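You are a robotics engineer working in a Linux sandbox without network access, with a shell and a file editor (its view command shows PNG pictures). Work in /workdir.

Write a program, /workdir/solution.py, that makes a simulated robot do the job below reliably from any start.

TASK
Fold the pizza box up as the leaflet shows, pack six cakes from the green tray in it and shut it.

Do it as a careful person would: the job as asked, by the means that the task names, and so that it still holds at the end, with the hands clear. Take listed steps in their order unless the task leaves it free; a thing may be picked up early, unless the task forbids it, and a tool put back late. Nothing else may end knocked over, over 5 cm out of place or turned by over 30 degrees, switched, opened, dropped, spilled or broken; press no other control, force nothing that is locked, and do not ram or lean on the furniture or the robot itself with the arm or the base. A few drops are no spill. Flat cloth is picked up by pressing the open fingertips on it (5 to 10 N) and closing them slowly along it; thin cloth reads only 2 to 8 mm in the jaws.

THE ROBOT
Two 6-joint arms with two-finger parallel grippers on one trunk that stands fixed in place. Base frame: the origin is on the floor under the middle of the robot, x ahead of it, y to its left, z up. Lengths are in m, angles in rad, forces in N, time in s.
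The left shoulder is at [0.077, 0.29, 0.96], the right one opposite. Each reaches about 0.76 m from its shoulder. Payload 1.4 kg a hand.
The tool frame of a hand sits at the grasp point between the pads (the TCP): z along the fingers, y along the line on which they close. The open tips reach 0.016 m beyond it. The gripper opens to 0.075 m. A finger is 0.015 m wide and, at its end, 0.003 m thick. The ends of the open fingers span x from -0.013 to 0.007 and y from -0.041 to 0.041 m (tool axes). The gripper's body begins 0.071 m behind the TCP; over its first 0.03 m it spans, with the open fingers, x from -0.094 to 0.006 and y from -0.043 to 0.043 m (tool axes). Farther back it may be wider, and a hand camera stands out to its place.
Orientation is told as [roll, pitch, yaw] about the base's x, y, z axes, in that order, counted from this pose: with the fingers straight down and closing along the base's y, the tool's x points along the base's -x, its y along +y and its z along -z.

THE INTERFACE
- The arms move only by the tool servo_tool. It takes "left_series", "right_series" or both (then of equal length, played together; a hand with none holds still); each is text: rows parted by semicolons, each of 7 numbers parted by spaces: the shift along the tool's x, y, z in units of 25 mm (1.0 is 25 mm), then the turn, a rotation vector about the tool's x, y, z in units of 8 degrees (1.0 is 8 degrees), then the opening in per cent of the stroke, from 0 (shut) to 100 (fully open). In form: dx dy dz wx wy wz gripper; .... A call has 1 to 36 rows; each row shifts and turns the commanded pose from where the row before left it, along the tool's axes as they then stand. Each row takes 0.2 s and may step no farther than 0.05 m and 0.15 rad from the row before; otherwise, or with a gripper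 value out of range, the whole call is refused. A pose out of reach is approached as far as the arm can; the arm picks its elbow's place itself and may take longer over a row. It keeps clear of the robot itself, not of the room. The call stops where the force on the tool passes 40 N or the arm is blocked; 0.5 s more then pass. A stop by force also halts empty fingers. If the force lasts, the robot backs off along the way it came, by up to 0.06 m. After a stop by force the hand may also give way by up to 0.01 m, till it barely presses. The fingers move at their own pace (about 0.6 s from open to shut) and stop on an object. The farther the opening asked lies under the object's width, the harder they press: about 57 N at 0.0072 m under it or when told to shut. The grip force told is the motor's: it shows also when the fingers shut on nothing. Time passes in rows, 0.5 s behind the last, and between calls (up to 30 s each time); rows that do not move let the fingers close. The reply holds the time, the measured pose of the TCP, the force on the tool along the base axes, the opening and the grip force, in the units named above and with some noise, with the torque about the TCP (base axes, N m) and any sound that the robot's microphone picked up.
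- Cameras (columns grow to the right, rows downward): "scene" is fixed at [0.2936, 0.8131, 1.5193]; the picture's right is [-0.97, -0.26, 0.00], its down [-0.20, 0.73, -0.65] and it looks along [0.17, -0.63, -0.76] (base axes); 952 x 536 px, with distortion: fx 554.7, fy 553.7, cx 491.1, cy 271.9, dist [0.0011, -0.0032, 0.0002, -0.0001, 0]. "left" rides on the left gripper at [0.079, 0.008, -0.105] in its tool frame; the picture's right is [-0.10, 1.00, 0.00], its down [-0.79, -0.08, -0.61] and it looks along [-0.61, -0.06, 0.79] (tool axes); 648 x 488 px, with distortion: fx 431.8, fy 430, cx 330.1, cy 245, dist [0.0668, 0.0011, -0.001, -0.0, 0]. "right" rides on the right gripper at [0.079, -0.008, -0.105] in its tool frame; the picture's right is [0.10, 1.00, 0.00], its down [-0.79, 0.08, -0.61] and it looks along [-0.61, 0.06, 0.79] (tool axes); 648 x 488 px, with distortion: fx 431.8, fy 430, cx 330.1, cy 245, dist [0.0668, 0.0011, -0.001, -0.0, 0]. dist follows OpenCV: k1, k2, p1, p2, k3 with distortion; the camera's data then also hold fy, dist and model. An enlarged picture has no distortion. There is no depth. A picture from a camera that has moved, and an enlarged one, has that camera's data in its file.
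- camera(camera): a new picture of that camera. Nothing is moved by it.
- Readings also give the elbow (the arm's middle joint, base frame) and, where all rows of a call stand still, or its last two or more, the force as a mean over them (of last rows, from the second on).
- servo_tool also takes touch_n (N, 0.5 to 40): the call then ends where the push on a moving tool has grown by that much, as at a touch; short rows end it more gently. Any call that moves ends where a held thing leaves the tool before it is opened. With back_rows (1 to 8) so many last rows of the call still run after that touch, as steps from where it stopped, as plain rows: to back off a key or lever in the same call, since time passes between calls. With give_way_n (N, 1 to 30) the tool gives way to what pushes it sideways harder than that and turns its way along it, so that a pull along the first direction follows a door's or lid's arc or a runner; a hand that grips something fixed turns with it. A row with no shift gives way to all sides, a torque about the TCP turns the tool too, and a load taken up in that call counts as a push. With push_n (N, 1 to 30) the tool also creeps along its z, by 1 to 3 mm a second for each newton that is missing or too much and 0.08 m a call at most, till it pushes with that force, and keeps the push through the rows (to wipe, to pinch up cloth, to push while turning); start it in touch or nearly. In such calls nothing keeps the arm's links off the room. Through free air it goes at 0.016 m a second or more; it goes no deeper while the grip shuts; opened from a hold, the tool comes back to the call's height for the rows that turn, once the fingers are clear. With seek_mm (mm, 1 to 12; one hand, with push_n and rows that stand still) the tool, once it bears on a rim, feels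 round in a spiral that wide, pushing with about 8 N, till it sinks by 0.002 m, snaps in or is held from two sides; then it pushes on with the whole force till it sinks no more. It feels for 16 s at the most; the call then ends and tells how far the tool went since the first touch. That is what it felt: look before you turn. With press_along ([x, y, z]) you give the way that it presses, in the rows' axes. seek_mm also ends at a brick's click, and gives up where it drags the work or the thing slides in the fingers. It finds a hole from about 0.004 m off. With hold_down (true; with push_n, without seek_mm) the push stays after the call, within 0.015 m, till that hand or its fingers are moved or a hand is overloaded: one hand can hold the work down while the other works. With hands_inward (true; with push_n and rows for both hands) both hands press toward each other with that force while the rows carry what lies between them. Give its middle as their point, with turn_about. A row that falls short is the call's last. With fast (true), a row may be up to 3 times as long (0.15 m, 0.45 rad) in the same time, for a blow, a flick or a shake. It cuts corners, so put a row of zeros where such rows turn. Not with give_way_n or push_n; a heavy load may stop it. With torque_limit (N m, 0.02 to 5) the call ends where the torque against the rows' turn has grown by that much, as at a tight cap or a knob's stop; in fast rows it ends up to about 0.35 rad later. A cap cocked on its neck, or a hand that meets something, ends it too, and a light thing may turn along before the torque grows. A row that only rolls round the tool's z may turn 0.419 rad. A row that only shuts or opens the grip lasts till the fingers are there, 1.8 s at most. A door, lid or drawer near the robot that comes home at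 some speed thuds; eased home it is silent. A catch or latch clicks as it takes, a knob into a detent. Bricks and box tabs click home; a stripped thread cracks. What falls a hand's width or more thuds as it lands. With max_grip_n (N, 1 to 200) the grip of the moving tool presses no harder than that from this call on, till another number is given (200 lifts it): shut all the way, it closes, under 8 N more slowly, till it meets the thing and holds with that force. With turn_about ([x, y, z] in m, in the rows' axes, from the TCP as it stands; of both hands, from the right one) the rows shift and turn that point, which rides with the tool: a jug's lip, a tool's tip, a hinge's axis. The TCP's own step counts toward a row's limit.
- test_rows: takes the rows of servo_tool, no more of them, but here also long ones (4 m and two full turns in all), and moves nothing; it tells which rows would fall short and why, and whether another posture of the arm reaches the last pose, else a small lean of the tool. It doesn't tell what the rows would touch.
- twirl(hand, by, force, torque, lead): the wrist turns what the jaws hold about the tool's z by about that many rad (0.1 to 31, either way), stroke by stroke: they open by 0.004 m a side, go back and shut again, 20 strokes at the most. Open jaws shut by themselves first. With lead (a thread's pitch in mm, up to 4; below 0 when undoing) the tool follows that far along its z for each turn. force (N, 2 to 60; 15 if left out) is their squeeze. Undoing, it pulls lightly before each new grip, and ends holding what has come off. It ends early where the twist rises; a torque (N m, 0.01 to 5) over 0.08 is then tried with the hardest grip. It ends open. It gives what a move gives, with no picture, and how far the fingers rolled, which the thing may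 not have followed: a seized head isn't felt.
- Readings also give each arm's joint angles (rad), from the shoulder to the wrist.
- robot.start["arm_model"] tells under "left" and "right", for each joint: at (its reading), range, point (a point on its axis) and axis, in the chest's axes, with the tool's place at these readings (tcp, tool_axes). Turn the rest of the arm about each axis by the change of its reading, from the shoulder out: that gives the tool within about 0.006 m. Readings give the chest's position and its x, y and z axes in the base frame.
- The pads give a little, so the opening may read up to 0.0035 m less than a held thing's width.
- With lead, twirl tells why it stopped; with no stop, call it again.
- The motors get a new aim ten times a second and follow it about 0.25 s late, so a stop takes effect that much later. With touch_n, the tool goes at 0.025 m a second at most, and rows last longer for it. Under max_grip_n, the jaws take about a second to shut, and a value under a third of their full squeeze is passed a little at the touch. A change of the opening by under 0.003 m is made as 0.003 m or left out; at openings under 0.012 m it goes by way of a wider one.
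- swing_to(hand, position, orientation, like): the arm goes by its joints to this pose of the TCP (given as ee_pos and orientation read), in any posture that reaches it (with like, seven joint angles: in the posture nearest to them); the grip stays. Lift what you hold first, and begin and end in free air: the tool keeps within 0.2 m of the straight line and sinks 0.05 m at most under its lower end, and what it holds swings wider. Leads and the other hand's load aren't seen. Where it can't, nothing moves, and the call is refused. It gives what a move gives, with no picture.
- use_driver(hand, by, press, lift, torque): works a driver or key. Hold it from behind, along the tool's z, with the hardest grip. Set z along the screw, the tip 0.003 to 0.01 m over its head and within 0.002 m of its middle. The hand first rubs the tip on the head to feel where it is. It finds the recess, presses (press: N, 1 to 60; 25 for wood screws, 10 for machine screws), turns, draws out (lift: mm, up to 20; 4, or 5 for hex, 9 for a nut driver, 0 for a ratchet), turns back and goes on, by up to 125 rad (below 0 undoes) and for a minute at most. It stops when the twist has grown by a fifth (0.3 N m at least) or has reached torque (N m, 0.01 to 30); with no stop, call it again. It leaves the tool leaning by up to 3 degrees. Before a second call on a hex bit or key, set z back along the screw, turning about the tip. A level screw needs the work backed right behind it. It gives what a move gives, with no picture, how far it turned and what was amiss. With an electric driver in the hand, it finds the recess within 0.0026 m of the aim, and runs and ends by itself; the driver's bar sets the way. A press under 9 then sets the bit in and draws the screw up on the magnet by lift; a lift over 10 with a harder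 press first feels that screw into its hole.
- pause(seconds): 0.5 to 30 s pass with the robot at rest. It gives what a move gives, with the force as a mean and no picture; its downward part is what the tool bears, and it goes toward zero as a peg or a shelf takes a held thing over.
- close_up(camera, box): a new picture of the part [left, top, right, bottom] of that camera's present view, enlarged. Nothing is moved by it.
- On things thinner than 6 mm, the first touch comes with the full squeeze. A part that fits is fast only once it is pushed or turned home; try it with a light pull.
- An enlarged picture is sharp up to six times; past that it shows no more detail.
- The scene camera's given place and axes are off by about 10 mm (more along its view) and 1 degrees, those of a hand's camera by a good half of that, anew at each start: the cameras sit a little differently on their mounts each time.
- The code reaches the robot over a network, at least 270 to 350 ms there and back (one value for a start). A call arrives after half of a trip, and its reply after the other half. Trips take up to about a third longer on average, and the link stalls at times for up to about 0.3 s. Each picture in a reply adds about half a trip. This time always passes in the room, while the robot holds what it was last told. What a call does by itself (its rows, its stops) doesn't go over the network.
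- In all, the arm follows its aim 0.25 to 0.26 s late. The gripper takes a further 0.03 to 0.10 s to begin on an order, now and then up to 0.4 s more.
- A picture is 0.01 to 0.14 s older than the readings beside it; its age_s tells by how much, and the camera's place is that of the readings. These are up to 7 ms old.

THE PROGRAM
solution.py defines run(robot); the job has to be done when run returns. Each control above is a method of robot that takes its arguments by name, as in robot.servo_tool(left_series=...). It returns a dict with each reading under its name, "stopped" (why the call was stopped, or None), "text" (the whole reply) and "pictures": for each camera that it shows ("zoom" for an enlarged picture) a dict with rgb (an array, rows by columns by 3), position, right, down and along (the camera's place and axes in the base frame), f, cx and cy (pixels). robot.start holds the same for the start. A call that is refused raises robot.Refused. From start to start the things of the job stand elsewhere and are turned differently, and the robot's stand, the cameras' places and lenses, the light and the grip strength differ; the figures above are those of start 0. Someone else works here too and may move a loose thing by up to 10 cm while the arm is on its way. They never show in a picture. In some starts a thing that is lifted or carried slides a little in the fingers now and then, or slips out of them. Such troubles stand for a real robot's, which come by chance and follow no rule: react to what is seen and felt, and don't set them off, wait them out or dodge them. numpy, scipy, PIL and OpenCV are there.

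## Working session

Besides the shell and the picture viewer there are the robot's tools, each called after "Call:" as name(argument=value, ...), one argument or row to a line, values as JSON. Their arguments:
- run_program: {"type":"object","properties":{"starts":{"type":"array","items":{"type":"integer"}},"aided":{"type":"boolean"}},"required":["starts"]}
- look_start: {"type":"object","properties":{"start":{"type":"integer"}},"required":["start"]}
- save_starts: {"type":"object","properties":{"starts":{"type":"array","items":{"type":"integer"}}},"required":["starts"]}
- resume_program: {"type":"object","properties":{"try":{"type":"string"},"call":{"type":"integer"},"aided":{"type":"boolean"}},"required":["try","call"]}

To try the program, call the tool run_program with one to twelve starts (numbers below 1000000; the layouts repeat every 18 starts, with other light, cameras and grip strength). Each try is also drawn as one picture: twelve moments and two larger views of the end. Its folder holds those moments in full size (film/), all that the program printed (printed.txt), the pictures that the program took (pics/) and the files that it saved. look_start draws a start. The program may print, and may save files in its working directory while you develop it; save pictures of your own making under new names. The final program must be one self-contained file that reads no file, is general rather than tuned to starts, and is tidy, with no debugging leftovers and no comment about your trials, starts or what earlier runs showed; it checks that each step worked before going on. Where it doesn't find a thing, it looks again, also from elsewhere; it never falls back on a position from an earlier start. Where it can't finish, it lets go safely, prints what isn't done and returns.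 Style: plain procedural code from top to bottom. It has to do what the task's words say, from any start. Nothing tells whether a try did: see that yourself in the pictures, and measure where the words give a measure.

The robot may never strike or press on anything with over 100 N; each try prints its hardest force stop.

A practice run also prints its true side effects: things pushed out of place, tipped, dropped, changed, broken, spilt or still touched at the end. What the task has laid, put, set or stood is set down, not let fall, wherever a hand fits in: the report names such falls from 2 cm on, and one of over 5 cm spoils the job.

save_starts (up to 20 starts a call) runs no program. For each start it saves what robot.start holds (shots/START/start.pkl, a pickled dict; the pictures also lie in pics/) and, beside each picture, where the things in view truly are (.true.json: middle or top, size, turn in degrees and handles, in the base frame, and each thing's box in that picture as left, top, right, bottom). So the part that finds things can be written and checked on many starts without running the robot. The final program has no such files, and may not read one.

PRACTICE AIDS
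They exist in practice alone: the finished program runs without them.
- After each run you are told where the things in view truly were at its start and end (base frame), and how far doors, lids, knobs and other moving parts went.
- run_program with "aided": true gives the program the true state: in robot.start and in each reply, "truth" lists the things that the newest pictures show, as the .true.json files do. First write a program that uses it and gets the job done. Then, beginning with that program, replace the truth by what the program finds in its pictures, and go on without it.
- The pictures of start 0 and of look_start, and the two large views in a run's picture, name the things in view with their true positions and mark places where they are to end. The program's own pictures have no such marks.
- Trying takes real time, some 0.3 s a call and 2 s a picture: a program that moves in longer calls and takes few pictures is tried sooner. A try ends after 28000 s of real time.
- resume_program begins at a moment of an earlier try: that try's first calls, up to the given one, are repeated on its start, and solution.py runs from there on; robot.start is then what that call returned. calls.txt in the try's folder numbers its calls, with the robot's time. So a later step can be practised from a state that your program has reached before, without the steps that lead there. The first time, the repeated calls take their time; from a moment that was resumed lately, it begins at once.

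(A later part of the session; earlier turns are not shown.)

```bash
cd /workdir && sed -n 1,330p dev/two.py
```

```text
SPRINGBACK = [0, 13, 17, 29, 40, 54, 71, 102, 119, 144, 160], [0, 0, 3, 10, 16, 24, 34, 51, 63, 79, 94]
CREASE_MOMENT = 1.3
ROLL = 35


class Trouble(Exception):
    pass


def springs_back(name, peak):
    X[name] = np.maximum(X[name], np.interp(peak, *SPRINGBACK))


def lift(hand, height=0.075):
    aim = pose(*S['aim', hand][:3])
    above = raised(hand, aim, max(height, aim[0][2] - TABLE + 0.04))
    make_room(hand, above)
    go(hand, aim, above)


def hovering(hand, aim, distance=0.08):
    return eased(hand, pose(aim[0] - aim[1][:, 2] * distance, *aim[1:3]))


def hardest(hand, aim, direction, most=18.0):
    """The hardest push this way that the soft arm gives at this pose without taking itself for blocked."""
    (a, A, *_), (b, B, *_) = (strained(hand, pose(*aim[:3], unit(direction) * force)) for force in (0, 10))
    return unit(direction) * min(most, 1.0 / np.linalg.norm(b - a), 3.6 / Rotation.from_matrix(A.T @ B).magnitude())


def stances(hand, spots, against, angles={}):
    """Poses in which the shut fingers can press on the card at these spots, each with its merit."""
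    frames, found = panel_frames(angles), []
    for spot in spots:
        point = on_box(*(*spot, 0.003)[:3])
        out = outward(hand, point)
        for back, sideways, roll in itertools.product((-15, 0, 15, 28, 40), (-30, -15, 0, 15, 30), range(-100, 101, 40)):
            aim = pose(point, rot(cross(out, UP), back) @ rot(out, sideways) @ rot(UP, roll) @ facing(-out))
            reach = margin(hand, aim)
            if reach > 0.05:
                balls = spheres(hand, aim)
                room = min(off_card(balls[2:], frames), 0.015) + min(off_trunk(balls, 0.1), 0.02) + min((balls[14:, 2] - balls[14:, 3]).min() - TABLE, 0.05)
                if room > 0.06 and off_card(balls[2:], frames) > 0.004:
                    aim = pose(*aim[:3], against + hardest(hand, aim, -UP))
                    found.append((min(reach, 0.25) * 0.15 - np.hypot(back, sideways) * 0.0002 + 2 * room - 0.003 * aim[3][2], aim))
    return found


def team_up(works, spots, against, angles):
    """The best pair of a work, given as (hand, merit, poses, particulars), and a hold for the other hand."""
    pairs, frames = [], panel_frames()
    for hand in {work[0] for work in works}:
        holder = other(hand)
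        holds = [(merit, aim, claimed(holder, raised(holder, aim, 0.075)), np.vstack([claimed(holder, aim), spheres(holder, aim)]))
                 for merit, aim in stances(holder, spots, against, angles)]
        rated = [(merit + np.interp(margin(hand, *poses), [-1, 0.04, 0.2], [-2, 0.012, 0.06]) + 3 * min(off_card(spheres(hand, poses[1])[8:], frames), 0.012), poses, how)
                 for worker, merit, poses, how in works if worker == hand]
        for merit, poses, how in sorted(rated, key=lambda work: -work[0])[:14]:
            waiting, busy = claimed(hand, poses[0]), np.vstack([balls(hand, p) for p in poses for balls in (claimed, spheres)[:1 + p[3].any()]])
            merit += 2 * min(min(off_trunk(spheres(hand, p), 0.05) for p in poses), 0.02)
            for worth, aim, over, down in holds:
                spin = max(abs(cross(p[0] - aim[0], p[3])[2]) for p in poses)
                room = min(apart(over, waiting), apart(down, busy), 0.045)
                pairs.append((merit + worth + 3 * room - 0.2 * max(spin - 0.25, 0), hand, how, aim, poses))
    _, hand, how, aim, poses = max(pairs, key=lambda pair: pair[0])
    plan_info(hand, how, aim, poses)
    return hand, how, aim, poses[0]


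def press(hand, aim):
    go(hand, raised(hand, aim, aim[0][2] - TABLE + 0.015))
    return go(hand, pose(*aim[:3]), pose(*aim[:3], UP * aim[3][2] * 0.7), aim, step=0.006)


def get_ready(works, spots, against=np.zeros(3), angles={}):
    """Brings both hands over their places and looks; returns the working hand, the particulars of its work and the hold."""
    hand, how, stance, first = team_up(works, spots, against, angles)
    travel(hand, first)
    travel(other(hand), raised(other(hand), stance, max(0.075, stance[0][2] - TABLE + 0.03)))
    look()
    return hand, how, stance


def drag(place):
    """Both hands press on the card and slide it to this place (x, y, turn)."""
    def path(aim):
        start, turn = box_frame()[0], place[2] - X['box'][2]
        points = [start + k * (np.array([*place[:2], TABLE]) - start) + turned(UP * turn * k) @ (aim[0] - start) for k in np.linspace(0, 1.3, 16)]
        pull = (points[-1] - points[0]) / max(np.linalg.norm(points[-1] - points[0]), 0.03)
        return [eased(hand, pose(point, aim[1], 0, (0.4 * pull - UP) * 8), limit=20) for point in points]

    hand = 'left'
    works = [(hand, merit, [raised(hand, aim, 0.075), *path(aim)[::15]], aim) for merit, aim in stances(hand, [(-0.04, 0.15), (-0.04, 0.19)], np.zeros(3))]
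    _, first, second = get_ready(works, [(-0.05, -0.02), (-0.02, -0.02)])
    paths = {}
    for hand, aim in zip(HANDS, (first, second)):
        paths[hand] = path(aim)
        press(hand, pose(*aim[:3], -UP * 8))
    play({hand: through(hand, path[:1]) [-1:] + path + path[-1:] * 3 for hand, path in paths.items()}); show('dragged', HANDS)
    X['box'] = np.array(place, float)
    play({hand: [pose(*path[-1][:3], -UP * 4)] * 2 for hand, path in paths.items()})
    let_go()


def section(name, place, sign, sideways, way=1):
    """An upright plane across a crease of the base: a point under the crease, the way outward, the axes of a tool that closes in it."""
    outline = PANELS[name][1]
    along = unit(outline[1] - outline[0])
    out = box_frame()[1] @ cross(UP, along) * way
    R = rot(out, sideways) @ facing(sign * cross(out, UP))
    return on_box(*((outline[0] + outline[1]) / 2 + np.abs(along) * place)[:2], max(-0.006 * R[2, 0], 0.01 * R[2, 0])), out, R


def finger(plane, s, z, push=0.0, down=0.0, gap=0.07, lean=4.0, which=1):
    """The pose that has the outer fingertip (or the inner one) at s beyond the crease and z over the table, and pushes inward and down."""
    point, out, R = plane
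    T = rot(cross(UP, out), lean)
    return pose(point + out * s + UP * z - which * T @ out * gap / 2, T @ R, gap, -out * push - UP * down)


def fingertip(hand, plane, which=1):
    """Where that fingertip has got to in the plane."""
    point, out, _ = plane
    tip, R = measured(hand)
    tip = tip - FLEX * S['aim', hand][3][:3] + which * R[:, 1] * np.sign(R[:, 1] @ out) * S['reply'][hand + '_grip_width'] / 2
    return np.array([out, UP]) @ (tip - point)


def catch_path(plane, width, force, resistance, top):
    """Carries an edge up by friction till the crease has given way."""
    path = []
    for a in np.radians(top) * np.linspace(0, 1, 23) ** 1.35:
        along, across = force * np.cos(a), resistance * min(1, 0.12 + a / 0.24)
        path.append(finger(plane, width * np.cos(a), width * np.sin(a), along * np.cos(a) + across * np.sin(a), along * np.sin(a) - across * np.cos(a)))
    return path


def feel_table(hand, plane, s):
    """Sets the outer finger on the table and returns the plane with the height that it felt."""
    go(hand, finger(plane, s, 0.015))
    go(hand, finger(plane, s, 0), finger(plane, s, 0, 0, 4), step=0.006, wait=1); info('table', hand, plane)
    return plane[0] + UP * np.clip(fingertip(hand, plane)[1], -0.006, 0.008), *plane[1:]


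def catch_edge(name, width, way, force, top, spots, onward=lambda plane: [], angles={}):
    """Lifts the edge that lies this far from a crease, outward or across the base, while the other hand holds the card down beyond it."""
    resistance = CREASE_MOMENT * np.linalg.norm(np.diff(PANELS[name][1][:2], axis=0)) / width + 0.2
    works = []
    for hand, *how in itertools.product(HANDS, (-0.045, -0.015, 0.015), (-1, 1), range(-36, 37, 6), [way]):
        plane = section(name, *how)
        poses = [eased(hand, finger(plane, width + 0.01, 0.08)), *catch_path(plane, width, force, resistance, top)[::11], *onward(plane)[::-5]]
        works.append((hand, -0.001 * abs(how[2]) - 0.1 * abs(how[0]), poses, how))
    hand, how, stance = get_ready(works, spots, plane[1] * force * 0.45, angles)
    press(other(hand), stance)
    point, out, R = plane = feel_table(hand, section(name, *how), width + 0.01)
    go(hand, finger(plane, width, 0, 3, 2), finger(plane, width, 0, force, 2), step=0.005, wait=2); info('edge', hand, plane)
    plane = point + out * np.clip(fingertip(hand, plane)[0] - width, -0.006, 0.006), out, R
    path = catch_path(plane, width, force, resistance, top)
    play({hand: path}); info('carried', hand, plane)
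    return hand, plane, path


def break_side(where):
    """Breaks a side's crease: one hand holds that side flat, the other lifts the opposite edge of the blank."""
    name, width, sign = where + ' side', 0.2539, 1 if where == 'far' else -1
    hand, plane, path = catch_edge(name, width, -1, 6, 33, [(sign * 0.119, v) for v in (-0.06, -0.035, -0.01, 0.015)])
    s, z = fingertip(hand, plane)
    if np.hypot(s, z) > width - 0.013:
        springs_back(name, np.degrees(np.arctan2(z, s)))
        play({hand: path[-2:4:-2] + [finger(plane, width + 0.012, 0.012)]})
    let_go(); true_angles(); show('broken r%.0f' % (np.hypot(s, z) * 1000))


def sweep_pose(plane, width, angle, resistance):
    """Holds a flap at this angle: up to upright with the finger's face behind its edge, from there with the tip on its back."""
    a = np.radians(angle)
    depth = np.interp(angle, [90, 130], [0.014, 0.009])
    if angle <= 90:
        push = resistance * np.interp(angle, [20, 90], [1.6, 1])
        return finger(plane, width * np.cos(a) + 0.001, max(0.002, width * np.sin(a) - depth), push, (push * np.sin(a) - resistance) * np.cos(a),
                      np.interp(angle, [50, 90], [0.07, 0.03]))
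    radius, force = width - depth, resistance * width / (width - depth)
    return finger(plane, radius * np.cos(a) + HALF_CARD * np.sin(a), HALF_CARD + radius * np.sin(a) - HALF_CARD * np.cos(a),
                  force * np.sin(a), -force * np.cos(a), 0.03)


def last_push(hand, plane, width, peak, resistance):
    """A side that is to stay upright has to be pressed hard against its stop."""
    aim = sweep_pose(plane, width, peak, resistance)
    return pose(*aim[:3], hardest(hand, aim, -0.42 * plane[1] - UP, 15.0)) if peak > 130 else aim


def raise_flap(name, width, peak, places, spots):
    """Raises a flap of the base whose edge is off the table while the other hand holds the base down."""
    resistance = CREASE_MOMENT * np.linalg.norm(np.diff(PANELS[name][1][:2], axis=0)) / width
    works = []
    for hand, *how in itertools.product(HANDS, places, (-1, 1), range(-36, 37, 6)):
        plane = section(name, *how)
        poses = [eased(hand, finger(plane, width + 0.01, 0.08)), finger(plane, 0.02, width + 0.035, gap=0.04), *(sweep_pose(plane, width, a, resistance) for a in (10, 50, 90)), last_push(hand, plane, width, peak, resistance)]
        works.append((hand, -0.001 * abs(how[2]) - 0.1 * abs(how[0]), poses, how))
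    hand, how, stance = get_ready(works, spots, plane[1] * resistance * 0.7)
    press(other(hand), stance)
    now = X[name][0]
    plane = feel_table(hand, section(name, *how), width * np.cos(np.radians(now)) + 0.01)
    go(hand, *(sweep_pose(plane, width, a, resistance * min(1, 0.1 + (a - now) / 25)) for a in np.linspace(now, min(peak - 6, 138), 24)),
       last_push(hand, plane, width, peak, resistance), step=0.02, wait=3)
    for _ in range(4):
        if peak > 130 and fingertip(hand, plane)[1] > 0.0245:
            info('dwell', hand, plane); go(hand, S['aim', hand], wait=2)
    s, z = fingertip(hand, plane)
    reached = np.degrees(np.arctan2(z - HALF_CARD, s) - HALF_CARD / width); info('reached %.0f F%.0f' % (reached, np.linalg.norm(S['aim', hand][3])), hand, plane)
    springs_back(name, reached)
    now = X[name][0]
    go(hand, *(sweep_pose(plane, width, a, resistance * k) for a, k in zip(np.linspace(reached, min(now, 90), 6), np.linspace(1, 0, 6))),
       finger(plane, width * np.cos(np.radians(now)) + 0.014, width * np.sin(np.radians(now)) - 0.008, gap=0.04)); info('off', hand, plane)
    let_go(); true_angles(); show(name)


def let_go():
    hands = sorted(HANDS, key=lambda hand: -S['aim', hand][3][2])
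    go(hands[1], pose(*S['aim', hands[1]][:3], -UP * 3))
    for hand in hands:
        lift(hand)


def fold_side(where):
    sign = 1 if where == 'near' else -1
    raise_flap(where + ' side', 0.0509, 148, (-0.045, -0.015, 0.015), [(sign * u, v) for u in (0.055,) for v in (-0.06, -0.035, -0.01, 0.015)])


def grasping(hand, name, point, R, gap, angles):
    """The pose of a hand that holds a panel by its faces; point and axes are told for the flat blank."""
    turns, shifts = panel_frames(angles)
    k = NAMES.index(name)
    return eased(hand, pose(turns[k] @ point + shifts[k], turns[k] @ R, gap), limit=10)


def along_knots(knots, n):
    return [[np.interp(k, np.arange(len(knots)), column) for column in zip(*knots)] for k in np.linspace(0, len(knots) - 1, n)]


def supposing(place, function, *arguments):
    """What the function would give with the box at this place."""
    now, X['box'] = X['box'], np.array(place, float)
    result = function(*arguments)
    X['box'] = now
    return result


def box_places(yaws):
    """Places for the formed box between the table's edge, the leaflet and the tray, at these turns."""
    return [(x, max(0.11, S['right end'] + 0.1015 * abs(np.sin(a)) + 0.083 * np.cos(a)), a) for a in np.radians(yaws) for x in np.linspace(*S['depths'], 3)]


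def wall_grip(how, gap=0.0, force=0.0):
    """The right hand's pose on the double front wall."""
    u, sign, lean = how
    B = box_frame()[1]
    return pose(on_box(u, -0.078, 0.027), rot(B[:, 1], -lean) @ facing(sign * B[:, 0]), gap, -UP * force, -B[:, 0] * force * 0.015)


def wall_grips():
    """The ways to grip the front wall where it now stands, with the merit of each and the room that it takes up."""
    found = {}
    for how in itertools.product((-0.06, -0.02, 0.02, 0.06), (-1, 1), range(0, 41, 10)):
        aim = wall_grip(how, 0, 8)
        reach = margin('right', aim, hovering('right', aim, 0.05))
        if reach > 0.04:
            balls = np.vstack([claimed('right', aim), spheres('right', aim)])
            found[how] = np.interp(reach, [0.04, 0.15], [0, 0.02]) + np.interp(off_trunk(balls[len(balls) // 2:], 0.03), [-0.1, 0.012, 0.03], [-2, 0, 0.02]) - 0.0002 * how[2], balls
    return found


def take_box(how):
    """The right hand grips the front wall."""
    if S.get('grip') != how:
        leave_box()
        travel('right', hovering('right', wall_grip(how, 0.05), 0.08))
        look()
        settle('right', hovering('right', wall_grip(how, 0.05), 0.04))
        go('right', wall_grip(how, 0.05), step=0.012, wait=1)
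        go('right', wall_grip(how), wait=4); show('taken %s' % (how,), ['right'])
        S['grip'] = how


def move_box(place):
    steps = along_knots([X['box'], place], 2 + int(np.linalg.norm((place - X['box']) * [40, 40, 9])))
    go('right', *(supposing(step, wall_grip, S['grip'], 0, 1) for step in steps))
    X['box'] = np.array(place, float)
    go('right', wall_grip(S['grip'], 0, 8), wait=1); show('moved', ['right'])


def leave_box():
    if how := S.pop('grip', None):
        go('right', wall_grip(how), wall_grip(how, 0.035), wait=2)
        go('right', hovering('right', S['aim', 'right'], 0.07))


def tab_path(name, point, R, ahead, peak, lid, n):
    """The left hand comes to a panel, takes it by its faces and turns it in to `peak`, while it leans the lid to that angle."""
    outline, now = PANELS[name][1], X[name][0]
    point = np.array([*point, HALF_CARD]) + R[:, 0] * 0.004
    first = grasping('left', name, point, rot(outline[1] - outline[0], ahead) @ R, 0.055 if outline[0, 1] > 0.1 else 0.035, {})
    bends = (dict(zip((name, 'lid'), (np.interp(k, [0, 1], [now + max(ahead, 0), peak]), np.interp(k, [0, 0.5], [X['lid'][0], lid])))) for k in np.linspace(0, 1, n))
    return [hovering('left', first, 0.06), first, *(grasping('left', name, point, R, 0, angles) for angles in bends)]


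def tab_works(name, point, directions, peak, lids):
    """The ways to bend a panel with the fingers in one of these directions, the first of which are the better."""
    works = []
    for (rank, into), sign, ahead, lid in itertools.product(enumerate(directions), (-1, 1), (0, -12, 12), lids):
        R = np.array([cross(sign * UP, into), sign * UP, into]).T
        if 'wing' not in name or R[0, 0] * point[0] < 0:
            how = name, point, R, ahead, peak, lid
            works.append(('left', -0.0005 * abs(ahead) - 0.008 * rank - 0.0004 * abs(lid - X['lid'][0]), tab_path(*how, 5), how))
    return works


def bend_tab(how):
    """Bends the panel and holds it a while, so that its crease takes the set."""
    name, point, R, _, peak, lid = how
    hand, poses = 'left', tab_path(*how, 21)
    settle(hand, hovering(hand, poses[1], 0.03))
    go(hand, poses[1], step=0.01, wait=1)
    go(hand, poses[2], wait=4); show('grip', [hand])
    go(hand, *poses[3:], turn=0.14, wait=1)
    S['robot'].pause(seconds=12); picture('left'); show('peak', [hand])
    X[name][0] = 0.59 * (peak - 5)
```

```bash
cd /workdir && sed -n 330,630p dev/two.py; cat dev/e34.py
```

```text
    X[name][0] = 0.59 * (peak - 5)
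    poses = [grasping(hand, name, np.array([*point, HALF_CARD]) + R[:, 0] * 0.004, R, 0, {name: angle, 'lid': lid}) for angle in np.linspace(peak, X[name][0] + 8, 10)]
    go(hand, *poses, turn=0.14)
    go(hand, pose(*poses[-1][:2], 0.04), wait=2)
    go(hand, hovering(hand, S['aim', hand], 0.05 if name.endswith('ear') else 0.09))
    lift(hand)


def fold_front_ear(where):
    u = 1 if where == 'far' else -1
    works = tab_works(where + ' front ear', (u * 0.127, -0.116), [rot(UP, u * tilt) @ [-u, 0, 0] for tilt in (0, 12, -12, 24)], 140, [0])
    _, how, stance = get_ready(works, [(-u * 0.07, -0.17), (-u * 0.03, -0.17)])
    press('right', stance)
    bend_tab(how)
    let_go()


def fold_held(name, point, directions, peak, lids, yaws):
    """The right hand turns the box to where the left one can best bend this panel, and holds it there."""
    def options():
        grips, found = wall_grips(), []
        worth = 4 * min(off_trunk(np.c_[placed(RIM, RIM_PANEL), 0 * RIM_PANEL]), 0.04)
        works = [(merit + np.interp(margin('left', *poses), [-1, 0.04, 0.2], [-2, 0, 0.06]), poses, how) for _, merit, poses, how in tab_works(name, point, directions, peak, lids)]
        for merit, poses, how in sorted(works, key=lambda work: -work[0])[:6]:
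            balls = [spheres('left', p) for p in poses]
            merit += worth + 3 * min(*(off_trunk(b, 0.03) for b in balls), 0.025) + 3 * min(off_card(balls[1][8:]), 0.012)
            found += [(merit + grips[grip][0] + here[grip][0] + np.interp(apart(np.vstack(balls), grips[grip][1]), [-0.1, 0.03, 0.05], [-2, 0, 0.05]), X['box'], grip, how)
                      for grip in grips.keys() & here.keys()]
        return found

    here = wall_grips()
    _, place, grip, how = max((option for place in box_places(yaws) for option in supposing(place, options)),
                              key=lambda option: option[0] - 0.02 * abs(option[1][2] - X['box'][2]) + 0.03 * (option[2] == S.get('grip')))
    if off_card(spheres('left', S['aim', 'left'])) < 0.15:
        go('left', raised('left', S['aim', 'left'], 0.3 if X['lid'] > 20 else 0.12))
    take_box(grip)
    move_box(place); plan_info('left', [*place[:2], np.degrees(place[2]), *how[3:], np.degrees(np.arcsin(how[2][int(name.endswith('ear')), 2]))], S['aim', 'right'], tab_path(*how, 9))
    glance()
    travel('left', tab_path(*how, 2)[0])
    bend_tab(how)


def fold_back_ear(where):
    u = 1 if where == 'far' else -1
    fold_held(where + ' back ear', (u * 0.127, 0.118), [rot(UP, -u * tilt) @ [-u, 0, 0] for tilt in (12, 0, -12)], 156, [0], (-15, 0, 15))


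def fold_wing(where):
    u = 1 if where == 'far' else -1
    fold_held(where + ' wing', (u * 0.128, 0.25), [rot(UP, -u * tilt) @ [0, -1, 0] for tilt in (20, 14, 8, 2)], 157, X['lid'][0] + np.array([0, -15, 15]), (0, 15, 30, 45, 60))


def fold_lid_flap():
    fold_held('lid flap', (0.03, 0.305), [rot(UP, tilt) @ [0, -1, 0] for tilt in (0, 20, -20)], 118, np.array([65, 55, 45]) - X['back wall'][0], (-15, 0, 15))


FLOOR = [(u, v) for u in (-0.06, -0.04, -0.02) for v in (-0.025, -0.01, 0.005)]


def tip_base(name):
    """Breaks the crease of the front or back wall: one hand holds that wall flat, the other lifts the base by a side."""
    v = 1 if name == 'back wall' else -1

    def path(hand, where, place, sign, tilt):
        u = 1 if where == 'far' else -1
        R = rot(UP, tilt) @ np.array([(0, -sign * u, 0), (0, 0, sign), (-u, 0, 0)]).T
        tip, R = grasping(hand, where + ' side', np.array([u * 0.132, place, HALF_CARD]), R, 0, {})[:2]
        point, out, _ = section(name, 0, 1, 0)
        turns = [(rot(cross(UP, out), a), min(1, a / 14)) for a in np.linspace(0, 40, 13)]
        return [pose(tip, R, 0.035)] + [eased(hand, pose(point + T @ (tip - point), T @ R, 0, T @ UP * 2.8 * k), limit=10) for T, k in turns]

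    works = []
    for hand, *how in itertools.product(HANDS, ('near', 'far'), (-0.025 * v, -0.055 * v), (-1, 1), (-30, -15, 0, 15, 30)):
        poses = path(hand, *how)
        works.append((hand, -0.0005 * abs(how[3]), [hovering(hand, poses[0], 0.06), *poses[::5], poses[-1]], how))
    hand, how, stance = get_ready(works, [(0, v * 0.099)])
    press(other(hand), stance)
    poses = path(hand, *how)
    go(hand, hovering(hand, poses[0], 0.04), poses[0], step=0.02, wait=1)
    go(hand, poses[1], wait=3); show('grip', [hand])
    go(hand, *poses[1:], wait=2); show('tipped', [hand])
    springs_back(name, 27)
    go(hand, *poses[-2:0:-1])
    go(hand, poses[0], wait=2)
    let_go(); true_angles(); show(name)


def raise_front():
    tip_base('front wall')
    raise_flap('front wall', 0.1065, 90, (-0.02, 0, 0.02), [(u, 0.025) for u in (-0.04, -0.015, 0.015, 0.04)])


def roll_pose(plane, wall, fold, moment, gap=0.03):
    """The inner finger holds the inner wall bent over by `fold` from the front wall, pressing as steeply as friction lets it."""
    w, f, radius = np.radians(wall), np.radians(wall + fold), 0.044
    steep = f + np.radians(np.interp(fold, [0, 25, 80, 105], [0, 17, 17, 5]))
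    return finger(plane, 0.051 * np.cos(w) + radius * np.cos(f) + 0.003 * np.sin(f), HALF_CARD + 0.051 * np.sin(w) + radius * np.sin(f) - HALF_CARD * np.cos(f),
                  moment / radius * np.sin(steep), -moment / radius * np.cos(steep), gap, np.interp(wall + fold, [110, 165], [10, -8]), -1)


def tuck_pose(plane, fold):
    """Bends the inner wall down by this angle with the inner finger while the outer one backs the front wall."""
    f = np.radians(fold)
    s = -0.004 - 0.037 * np.cos(f) - HALF_CARD * np.sin(f)
    return finger(plane, s, 0.0525 - 0.037 * np.sin(f) + HALF_CARD * np.cos(f), np.interp(fold, [0, 25, 50], [-1, -2, 0]), np.interp(fold, [0, 45, 80], [8.5, 6, 3]),
                  np.interp(fold, [25, 50], [0.016, 0.003]) - s, np.interp(fold, [0, 25], [-8, 0]), -1)


def roll_path(plane):
    """Breaks the wall top's crease against the ears, lets them spring back, and rolls the inner wall over them and down."""
    now, width = X['front wall'][0], 0.1065
    path = [finger(plane, width * np.cos(np.radians(now)) + 0.022, width * np.sin(np.radians(now)) - 0.016, 0, 0, 0.03, 10, -1)]
    for knots, n in [([(now + 5, 0, 0.02), (86, 5, 0.13)], 8), ([(88, 10, 0.18), (91, 27, 0.28), (90, 70, 0.29)], 12),
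                     ([(88, 62, 0.2), (66, 36, 0.06)], 4), ([(70, 44, 0.1), (80, 72, 0.28), (80, 102, 0.36, 0.055)], 12)]:
        path += [roll_pose(plane, *knot) for knot in along_knots([(*knot, 0.03)[:4] for knot in knots], n)]
    return path + [tuck_pose(plane, fold) for fold in np.linspace(5, 80, 16)]


def roll_front():
    works = []
    for hand, *how in itertools.product(HANDS, (-0.03, 0, 0.03), (-1, 1), range(-42, 43, 6)):
        path = roll_path(section('front wall', *how))
        works.append((hand, -0.001 * abs(how[2]) - 0.1 * abs(how[0]), [raised(hand, path[0], 0.12)] + path[::9] + path[-1:], how))
    hand, how, stance = get_ready(works, [(u, v) for u in (-0.05, 0, 0.05) for v in (0.02, 0.04)], box_frame()[1][:, 1] * -2)
    plane = section('front wall', *how)
    press(other(hand), stance)
    path = roll_path(plane)
    go(hand, raised(hand, path[0], 0.12), path[0], wait=1); info('behind', hand, plane, -1)
    for i in range(1, len(path), 4):
        go(hand, *path[i:i + 4]); info('roll %.0f' % (S['reply'][hand + '_grip_width'] * 1000), hand, plane, -1)
    seat_tabs(hand, plane)


def seat_tabs(hand, plane):
    """One hand pinches the double wall and lets it slip while the other presses on its top, till the tabs click into their slots."""
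    holder, pinch = other(hand), finger(plane, -0.0035, 0.015, 0, 2, 0.004, 0, 0)
    go(hand, pinch, wait=5); info('shut %.1f' % (S['reply'][hand + '_grip_width'] * 1000), hand, plane, -1)
    busy = claimed(hand, pinch)
    options = [(merit + 0.06 * abs(aim[1][:, 0] @ plane[1]) + 3 * min(apart(claimed(holder, p), busy) for p in (aim, raised(holder, aim, 0.08))).clip(None, 0.045), aim)
               for merit, aim in stances(holder, [(u, -0.077, 0.055) for u in (-0.07, -0.045, 0.045, 0.07)], np.zeros(3))]
    stance = max(options, key=lambda option: option[0])[1]
    plan_info(hand, [], stance, [pinch])
    lift(holder, 0.08)
    travel(holder, raised(holder, stance, 0.08))
    press(holder, stance)
    S['clicks'] = 0
    for _ in range(4):
        go(hand, pinch, wait=3)
        go(hand, pose(*pinch[:2], 0.022, pinch[3][:3]), wait=4); show('slipped')
        if S['clicks'] >= 2:
            break
    let_go(); true_angles(); show('seated')


def holding_lid(plane, wall, lid, gap=0.0, depth=0.065, pull=0.0, push=0.0):
    """Holds the lid by its faces from above, pulls along it and pushes across it; the plane is that of the lid's crease in the flat blank."""
    w, a, radius = np.radians(wall), np.radians(wall + lid), 0.1963 - depth
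    return finger(plane, 0.051 * (np.cos(w) - 1) + radius * np.cos(a), HALF_CARD + 0.051 * np.sin(w) + radius * np.sin(a),
                  push * np.sin(a) - pull * np.cos(a), -push * np.cos(a) - pull * np.sin(a), gap, 90 - wall - lid, 0)


def lid_pull(plane):
    """The lid's crease is the weaker one, so the back wall is raised by a pull along the lid."""
    return [holding_lid(plane, wall, 100 - 0.85 * wall, 0, 0.065, np.interp(wall, [10, 30, 70], [2, 4, 4.5]), np.interp(wall, [10, 70], [0.5, 2])) for wall in range(10, 71, 4)]


def raise_lid():
    width, resistance = 0.1963, 1.0
    hand, plane, _ = catch_edge('lid', width, 1, 7, 62, [(u, v) for u in (-0.07, -0.055, -0.04) for v in (0.005, 0.02)], lid_pull, {'back wall': 65, 'lid': 45})
    go(hand, eased(hand, finger(plane, 0.13, 0.19)), finger(plane, 0.21, 0.13), finger(plane, 0.21, 0.03)); info('freed', hand, plane)
    go(hand, *(sweep_pose(plane, width, a, resistance) for a in np.linspace(12, 112, 24)), step=0.015, wait=1); picture('right'); info('swept', hand, plane)
    go(hand, holding_lid(plane, 8, 90, 0.03), step=0.012)
    path = lid_pull(plane)
    go(hand, holding_lid(plane, 8, 90), wait=4); picture('right'); info('grasped %.1f' % (S['reply'][hand + '_grip_width'] * 1000), hand, plane, 0)
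    go(hand, *path, wait=1); picture("right"); info('lid', hand, plane, 0)
    X['back wall'][0], X['lid'][0] = 27, 53
    go(hand, holding_lid(plane, 50, 42), holding_lid(plane, 27, 54), step=0.012)
    go(hand, holding_lid(plane, 27, 54, 0.05), wait=2)
    go(hand, eased(hand, holding_lid(plane, 27, 54, 0.05, -0.025)))
    go('right', pose(*S['aim', 'right'][:3])); lift('right'); inspect('lid up')


def wall_planes():
    """Planes across the back wall's crease in which the left hand can lie nearly level behind it, each with its merit."""
    for place, sign, sideways in itertools.product((-0.03, 0, 0.03), (-1, 1), range(-30, 31, 6)):
        _, out, R = section('back wall', place, sign, sideways)
        plane = on_box(place, 0.0815), out, R
        poses = [straddle(plane, 22, 0, 0.09), straddle(plane, 45, 0), straddle(plane, 90, 8), straddle(plane, 90, 6, 0, 17)]
        yield min(margin('left', *poses), 0.2) - 0.002 * abs(sideways) - abs(place), plane


def straddle(plane, wall, force, behind=0.0, lean=None):
    """The open hand pushes the back wall with its lower finger, while its upper one is over the lid."""
    lean = lean or np.interp(wall, [22, 50], [67, 75])
    w, steep = np.radians([wall, min(wall + 15, 98)])
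    s, z = 0.045 * np.cos(w) + 0.002 * np.sin(w) + behind, HALF_CARD + 0.045 * np.sin(w) - HALF_CARD * np.cos(w) + 0.3 * max(behind - 0.035, 0)
    tip, R, *rest = finger(plane, s, z, force * np.sin(steep), -force * np.cos(steep), OPEN, lean)
    lower, T = plane[0] + plane[1] * s + UP * z, rot(R[:, 2], np.interp(lean, [32, 60], [ROLL, 0]))
    return lower + T @ (tip - lower), T @ R, *rest


def holding_cake(hand, bottom, turn, lean, gap=0.0, rise=0.0, force=0.0):
    """The pose at a cake that stands on this point; the fingers lean away from the shoulder, turned about the upright by `turn`."""
    way = rot(UP, turn) @ outward(hand, bottom)
    R = rot(cross(way, UP), lean) @ facing(-way)
    return pose(bottom + UP * (0.017 + rise) + R @ [0.003, 0, 0.008], R, gap, -UP * force)


def cake_grips(hand, bottom, others):
    """For each lean of the hand, the best turn at a cake's place, with its merit."""
    frames, found = panel_frames(), {}
    cakes = np.array([(*cake[:2], cake[2] + 0.01, 0.023) for cake in others] + [(0, 0, 9, 0)])
    for lean, turn in itertools.product(range(0, 37, 6), range(-90, 91, 15)):
        poses = [holding_cake(hand, bottom, turn, lean, 0.056, rise) for rise in (0, 0.08)]
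        reach = margin(hand, *poses)
        if reach > 0.04:
            balls = spheres(hand, poses[0])
            room = min(off_card(balls[2:], frames), 0.008) + 0.5 * min(apart(balls, cakes), 0.006) + min(off_trunk(balls, 0.08), 0.02)
            found[lean] = max(found.get(lean, (-9,)), (0.2 * min(reach, 0.15) + 8 * room - 0.0004 * lean - 0.00005 * abs(turn), turn))
    return found


def pack_cake(cakes, packed, slot):
    """Carries the cake that suits best to this place in the box."""
    options = []
    for hand in HANDS:
        there = cake_grips(hand, slot, packed)
        for k, cake in enumerate(cakes):
            here = cake_grips(hand, cake, cakes[:k] + cakes[k + 1:])
            options += [(here[lean][0] + there[lean][0] + 0.08 * (hand == 'right') + 0.05 * cake[1], hand, k, lean, here[lean][1], there[lean][1]) for lean in here.keys() & there.keys()]
    merit, hand, k, lean, first, second = max(options); print('cake', round(merit, 3), hand, k, lean, first, second)
    travel(hand, holding_cake(hand, cakes[k], first, lean, 0.066, 0.08), wait=1)
    cake = find_cake(hand, cakes.pop(k))
    settle(hand, holding_cake(hand, cake, first, lean, 0.066, 0.035))
    go(hand, holding_cake(hand, cake, first, lean, 0.066), step=0.012, wait=1)
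    go(hand, holding_cake(hand, cake, first, lean), max_grip_n=4); show('cake', [hand])
    make_room(hand, holding_cake(hand, slot, second, lean, 0, 0.075))
    go(hand, holding_cake(hand, cake, first, lean, 0, 0.075), holding_cake(hand, slot, second, lean, 0, 0.075), carrying=True)
    settle(hand, holding_cake(hand, slot, second, lean, 0, 0.034), step=0.015, carrying=True)
    go(hand, holding_cake(hand, slot, second, lean), holding_cake(hand, slot, second, lean, 0, 0, 1), step=0.008, wait=1, carrying=True); show('set', [hand])
    go(hand, holding_cake(hand, slot, second, lean, 0.054), wait=2)
    go(hand, holding_cake(hand, slot, second, lean, 0.054, 0.08), step=0.02, max_grip_n=200); picture(hand); show_cakes()
    packed.append(slot)


def pack_cakes():
    cakes, packed = find_cakes(), []
    for v, u in itertools.product((0.034, -0.025), (0.056, 0, -0.056)):
        pack_cake(cakes, packed, on_box(u, v, 0.003))


def shut_lid():
    """The left hand pushes the back wall upright and the lid half down, so that its wings slip in before the back ears.
    The right one backs the box meanwhile. Then its upper finger bends the flap till the lower one meets the front wall,
    and carries it down behind that wall; last it presses the lid home."""
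    back = max(wall_planes(), key=lambda option: option[0])[1]
    fronts = [section('front wall', 0, sign, sideways) for sign in (-1, 1) for sideways in range(-30, 31, 6)]
    front = max(fronts, key=lambda plane: min(margin('right', finger(plane, -0.04, 0.125, 0, 0, 0, 38), *(finger(plane, s, z, 0, 0, 0.036, 61) for s, z in ((0, 0.02), (0.025, 0.1)))), 0.2) - 0.2 * abs(plane[2][2, 0]))

    def poking(s, z, push=0.0, down=0.0):
        return finger(front, s, z, push, down, 0, 38)

    def tucking(s, z, push=0.0, down=0.0):
        return finger(front, s, z, push, down, 0.036, 61)

    def squeeze(shape, *knots):
        """Each knot has the right fingertip's place, its push inward and down, and the left hand's lean."""
        knots = along_knots(knots, 6 * len(knots) - 5) + [knots[-1]] * 2
        play({'right': [shape(*knot[:4]) for knot in knots], 'left': [straddle(back, 90, 0.5 + 0.9 * knot[2], 0, knot[4]) for knot in knots]})
        picture('right'); info('sq %s' % np.round(fingertip('left', back) * 1000), 'right', front)

    travel('right', poking(0.03, 0.1))
    settle('right', poking(0.012, 0.03))
    now = max(22, X['back wall'][0])
    travel('left', straddle(back, now, 0, 0.13))
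    settle('left', straddle(back, now, 0, 0.1))
    go('right', poking(0.002, 0.03), step=0.006)
    for knots in ([(now, 0, 0.1, 70), (now, 0, 0.05, 72), (now, 1, 0, 74)], [(now, 1, 0, 74), (70, 4.5, 0, 75), (90, 8, 0, 70)], [(90, 8, 0, 70), (90, 8, 0, 46)]):
        knots = along_knots(knots, 12) + knots[-1:]
        play({'left': [straddle(back, *knot) for knot in knots], 'right': [poking(0.002, 0.03, max(knot[1] - 1, 0), 0.2 * knot[1]) for knot in knots]})
    S['robot'].pause(seconds=8)
    squeeze(poking, (0.002, 0.03, 7, 1.6, 46), (0.002, 0.03, 0, 0, 46))
    go('right', poking(0.045, 0.04), tucking(0.06, 0.1), step=0.015)
    go('left', straddle(back, 90, 0.5, 0, 42))
    settle('right', tucking(0.021, 0.097)); picture('right'); show('over', HANDS)
    knots = [(0.021, 0.097, 0, 0, 42), (0.021, 0.052, 0.5, 1, 42), (0.011, 0.044, 3.5, 2, 38), (0.002, 0.039, 7, 2, 32), (0.002, 0.019, 7, 4, 25), (0.012, 0.025, 0, 0, 25), (0.035, 0.04, 0, 0, 25)]
    for a, b in zip(knots, knots[1:]):
        squeeze(tucking, a, b)
    go('right', poking(0.025, 0.08), poking(0.01, 0.11), poking(-0.04, 0.105), step=0.02)
    go('left', straddle(back, 90, 0, 0.01, 50), straddle(back, 90, 0, 0.09, 55))
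    settle('right', poking(-0.04, 0.09)); picture('right'); show('above', HANDS)
    for _ in range(3):
        go('right', poking(-0.04, 0.053, 0, 2), step=0.006, wait=1); picture('right'); show('home', HANDS)
        if (high := fingertip('right', front)[1] - 0.053) < 0.003:
            break
        S['trim', 'right'] = S['trim', 'right'] - UP * min(high, 0.008)
    S['robot'].pause(seconds=10)
    go('right', poking(-0.04, 0.06), poking(-0.02, 0.11), poking(0.08, 0.16), step=0.015); picture('right'); show('off')


def run(robot):
    resume(robot, '069_start3'); true_angles(); room_for(0.435, 0.186)
    X['box'] = np.array([0.432, 0.117, np.radians(1.3)]); X['back wall'][0] = 28; X['lid'][0] = 40; X['lid flap'][0] = 51
    shut_lid()
```

```bash
cd /workdir && cat dev/ov.py dev/mock.py dev/scan.py dev/sheet.py; ls runs | tail -30; ls runs/072_start3 runs/072_start3/pics | head -40
```

```text
"""offline helpers: pictures of a run with the logged state"""
import sys,pickle,glob,json
exec(open('/workdir/solution.py').read())
def pictures(run):
    run=sorted(glob.glob('/workdir/runs/%s*'%run))[-1]; D=pickle.load(open(run+'/log.pkl','rb'))
    F=[f for f in sorted(glob.glob(run+'/pics/*.png'),key=lambda f:int(f.split('/')[-1].split('_')[0])) if not f.split('/')[-1].startswith('000')]
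    F=F[-len(D['PICS']):]; out=[]
    for f,(name,r,St,Xs) in zip(F,D['PICS']):
        c={k:np.array(v) if isinstance(v,list) else v for k,v in json.load(open(f.replace('.png','.json'))).items()}; c['rgb']=cv2.imread(f)[:,:,::-1].copy()
        out.append((name,dict(r,pictures={name:c}),St,Xs,f))
    return out
def overlay(view,label='',W=500,fit=True):
    im=np.ascontiguousarray(view['rgb'][:,:,::-1]).copy(); im=np.clip(im*np.clip(130/np.median(im),0.8,2.5),0,255).astype(np.uint8); im[view['open']==0]=im[view['open']==0]*0.75
    _,_,px,n,fl=visible_rim(view)
    s=edge_strength(view,px,n,fl,np.arange(-2,2.1,1)).max(1) if len(px) else []
    for p,k in zip(px,s):
        if abs(p).max()<3000: cv2.circle(im,(int(p[0]*8),int(p[1]*8)),12,(0,255,0) if k>0.28 else (0,0,255),-1,cv2.LINE_AA,3)
    im=cv2.resize(im,(W,W*im.shape[0]//im.shape[1]),interpolation=cv2.INTER_AREA); cv2.putText(im,label,(5,18),0,.55,(255,255,0),2); return im
def sheet(I,cols=3):
    H=max(i.shape[0] for i in I); I=[cv2.copyMakeBorder(i,0,H-i.shape[0],0,0,0) for i in I]
    while len(I)%cols: I.append(I[0]*0)
    cv2.imwrite('/tmp/a.png',np.vstack([np.hstack(I[k:k+cols]) for k in range(0,len(I),cols)]))

def true_state(P):
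    """per picture: true box pose and hinge angles (last known)"""
    A={}; b=None; out=[]
    for name,r,St,Xs,f in P:
        S['reply']=r; T=truth(); fresh={n:float(t['now']) for n,t in T.items() if n in X and 'now' in t}; A.update(fresh)
        if 'pizza box' in T: b=np.array([*T['pizza box']['centre'][:2],(np.radians(T['pizza box']['yaw'])+1.57)%np.pi-1.57])
        out.append((b,dict(A),fresh))
    return out
"""dry run: perfect arms, the box is drawn where the program believes it is"""
import sys,pickle,os,numpy as np,cv2
from scipy.spatial.transform import Rotation as Ro
os.chdir('/tmp'); G={'__name__':'sol'}; exec(compile(open('/workdir/solution.py').read(),'solution.py','exec'),G)
class Robot:
    class Refused(Exception): pass
    def __init__(s,k):
        s.start=pickle.load(open(f'/workdir/shots/{k}/start.pkl','rb')); s.start.pop('truth',None); s.r={k:v for k,v in s.start.items() if k!='pictures'}; s.r.update(text='',stopped=None); s.t=0; s.n=0; s.pics=0
    def servo_tool(s,**k):
        s.n+=1
        for h in G['HANDS']:
            if h+'_series' in k:
                tip,R=G['read_pose'](s.r,h); p=tip-R@G['TIP']; rows=k[h+'_series'].split(';'); assert len(rows)<=36
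                for row in rows:
                    x=np.array(row.split(),float); assert np.isfinite(x).all(); p=p+R@x[:3]*.025; R=R@G['turned'](np.radians(x[3:6]*8))
                s.r=dict(s.r,**{h+'_ee_pos':list(p),h+'_orientation':list(Ro.from_matrix(R@G['DOWN'].T).as_euler('xyz')),h+'_grip_width':x[6]*.00075})
        s.t+=len(rows)*.2+.9; s.r['time']=s.t; return dict(s.r,pictures={})
    def draw(s,c,name):
        im=np.zeros_like(c['rgb']); im[:]=(120,80,50); v=G['view_of'](name,dict(c,rgb=im),s.r); eye=G['lens'](v)[0]
        P=[G['placed'](o,np.full(len(o),k)) for k,(_,o) in enumerate(G['PANELS'].values())]
        for p in sorted(P,key=lambda p:-np.linalg.norm(p.mean(0)-eye)+10*p[:,2].mean()):
            n=G['unit'](np.cross(p[1]-p[0],p[-1]-p[0])); cv2.fillPoly(im,[np.clip(G['project'](v,p),-9999,9999).round().astype(np.int32)],tuple(float(a*(.75+.25*abs(n[2]))) for a in (200,170,120)))
        if name!='scene':
            tip,R=G['read_pose'](s.r,name)
            for o,q in zip(G['FINGER_OUTLINES'][::1 if name=='left' else -1],G['project'](dict(v,name='scene'),tip+G['FINGER_ENDS']@R.T)): cv2.fillPoly(im,[np.int32(np.multiply(o,[1 if name=='left' else -1,1])+q)],(30,30,30))
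        s.pics+=1; s.t+=.6; return dict(c,rgb=im)
    def camera(s,camera):
        c=dict(s.start['pictures'][camera])
        if camera!='scene':
            t0,R0=G['read_pose'](s.start,camera); t,R=G['read_pose'](s.r,camera); C=R@R0.T
            c['position']=t+C@(np.array(c['position'])-t0)
            for k in ('right','down','along'): c[k]=C@c[k]
        return dict(text='',stopped=None,pictures={camera:s.draw(c,camera)})
    def close_up(s,camera,box):
        c=dict(s.start['pictures'][camera]); k=952/(box[2]-box[0]); c.update(f=c['f']*k,fy=c['f']*k,cx=(c['cx']-box[0])*k,cy=(c['cy']-box[1])*k,dist=(0,0))
        return dict(text='',stopped=None,pictures={'zoom':s.draw(c,camera)})
    def pause(s,seconds): s.t+=seconds; return dict(s.r,pictures={})
G['dump']=lambda:None; G['MOCK']=True; G['show']=G['info']=lambda t='',*a:print('-',t)
real_measured=G['measured']; G['measured']=lambda h: G['S']['aim',h][:2] if ('aim',h) in G['S'] and np.abs(G['S']['aim',h][3]).max()>0 else real_measured(h)
r=Robot(int(sys.argv[1]) if len(sys.argv)>1 else 3)
def fake(robot,run):
    D=pickle.load(open('/workdir/runs/%s/log.pkl'%run,'rb')); T=float([l.split()[1] for l in open('/workdir/runs/%s/calls.txt'%run) if l.split()[0]==sys.argv[2]][0])
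    rr=min(D['LOG'],key=lambda l:abs(l[0]['time']-T))[0]; robot.start=dict(rr,pictures=robot.start['pictures']) ; s0=robot.start; robot.r=dict(rr,text='',stopped=None); robot.t=T; real(robot,run); robot.start=pickle.load(open(f'/workdir/shots/{sys.argv[1]}/start.pkl','rb'))
if len(sys.argv)>2: real=G['resume']; G['resume']=fake
G['run'](r); print('mock: time %.0f calls %d pics %d'%(r.t,r.n,r.pics))
"""python3 dev/scan.py 'xs' 'ys' 'yaws' 'setup' 'step1;step2' -> min reach / closeness / plate per step"""
import sys,os,itertools,io,contextlib
from multiprocessing import Pool
args=sys.argv[1:]; sys.argv=['m','3']
src=open('/workdir/dev/mock.py').read(); exec(src[:src.index("G['run'](r)")])
G['show']=G['info']=G['plan_info']=lambda *a:None
W={}
def check(paths):
    g=G; n=max(len(p) for p in paths.values()); P={h:paths.get(h,[g['S']['aim',h]]*n) for h in g['HANDS']}
    for a,b in list(zip(P['left'],P['right']))[::-2]:
        W['c']=min(W['c'],g['apart'](g['claimed']('left',a),g['claimed']('right',b)),g['apart'](g['spheres']('left',a),g['spheres']('right',b))+.01)
    for h,p in paths.items():
        for a in p[::-2]:
            W['m']=min(W['m'],g['readings'](h,a)[1]); W['p']=min(W['p'],g['off_trunk'](g['spheres'](h,a)))
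G['check']=check
def one(p):
    r=Robot(3); X=G['X']
    for n in X: X[n]=np.zeros_like(X[n])
    G['S'].clear(); G['S']['left end']=max(.63,p[1]+.45); G['begin'](r); X['box']=np.array([p[0],p[1],np.radians(p[2])]); s='%.3f %.3f %3.0f'%p
    with contextlib.redirect_stdout(io.StringIO()):
        W.update(m=9,c=9,p=9); G['park']('right'); G['park']('left'); exec(args[3],G)
        for step in args[4].split(';'):
            W.update(m=9,c=9,p=9)
            try: exec(step.strip(),G); s+=' |%3.0f %3.0f %3.0f%s'%(min(W['m'],.99)*100,min(W['c'],.099)*1e3,min(W['p'],.099)*1e3,'*' if W['m']<.02 or W['c']<.028 or W['p']<.008 else ' ')
            except (G['Trouble'],ValueError) as e: s+=' | TROUBLE    '
    return s
with Pool(2) as P:
    for s in P.imap(one,list(itertools.product(*[eval('['+a+']') for a in args[:3]]))): print(s,flush=True)
import cv2,numpy as np,glob,sys
run=sorted(glob.glob('/workdir/runs/%s*'%(sys.argv[1] if sys.argv[1]!='l' else '')))[-1]
pat=sys.argv[2] if len(sys.argv)>2 else 'zoom'
F=[f for f in sorted(glob.glob(run+'/pics/*.png'),key=lambda f:int(f.split('/')[-1].split('_')[0])) if any(p in f.split('/')[-1] for p in pat.split(','))]
if len(sys.argv)>3: F=eval('F['+sys.argv[3]+']') if ':' in sys.argv[3] else [F[int(i)] for i in sys.argv[3].split(',')]
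cols=int(sys.argv[4]) if len(sys.argv)>4 else 3
W=int(sys.argv[5]) if len(sys.argv)>5 else 1500//cols
I=[]
for f in F:
    im=cv2.imread(f); im=cv2.resize(im,(W,int(im.shape[0]*W/im.shape[1])),interpolation=cv2.INTER_AREA)
    cv2.putText(im,f.split('/')[-1][:-4],(5,18),0,.55,(0,0,255),2); I.append(im)
H=max(i.shape[0] for i in I); I=[cv2.copyMakeBorder(i,0,H-i.shape[0],0,0,0) for i in I]
while len(I)%cols: I.append(I[0]*0)
cv2.imwrite('/tmp/a.png',np.vstack([np.hstack(I[k:k+cols]) for k in range(0,len(I),cols)])); print(run,len(F))
044_start3
045_start3
046_start3
047_start3
048_start3
049_start3
050_start3
051_start3
052_start3
053_start3
054_start3
055_start3
056_start3
057_start3
057_start8
058_start3
059_start3
060_start3
061_start3
062_start3
063_start3
064_start3
065_start3
066_start3
067_start3
068_start3
069_start3
070_start3
071_start3
072_start3
runs/072_start3:
calls.txt
film
film.png
log.pkl
pics
printed.txt
solution.py

runs/072_start3/pics:
615_right.json
615_right.png
619_right.json
619_right.png
621_right.json
621_right.png
623_right.json
623_right.png
625_right.json
625_right.png
627_right.json
627_right.png
629_right.json
629_right.png
631_right.json
631_right.png
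636_right.json
636_right.png
638_right.json
638_right.png
641_right.json
641_right.png
```

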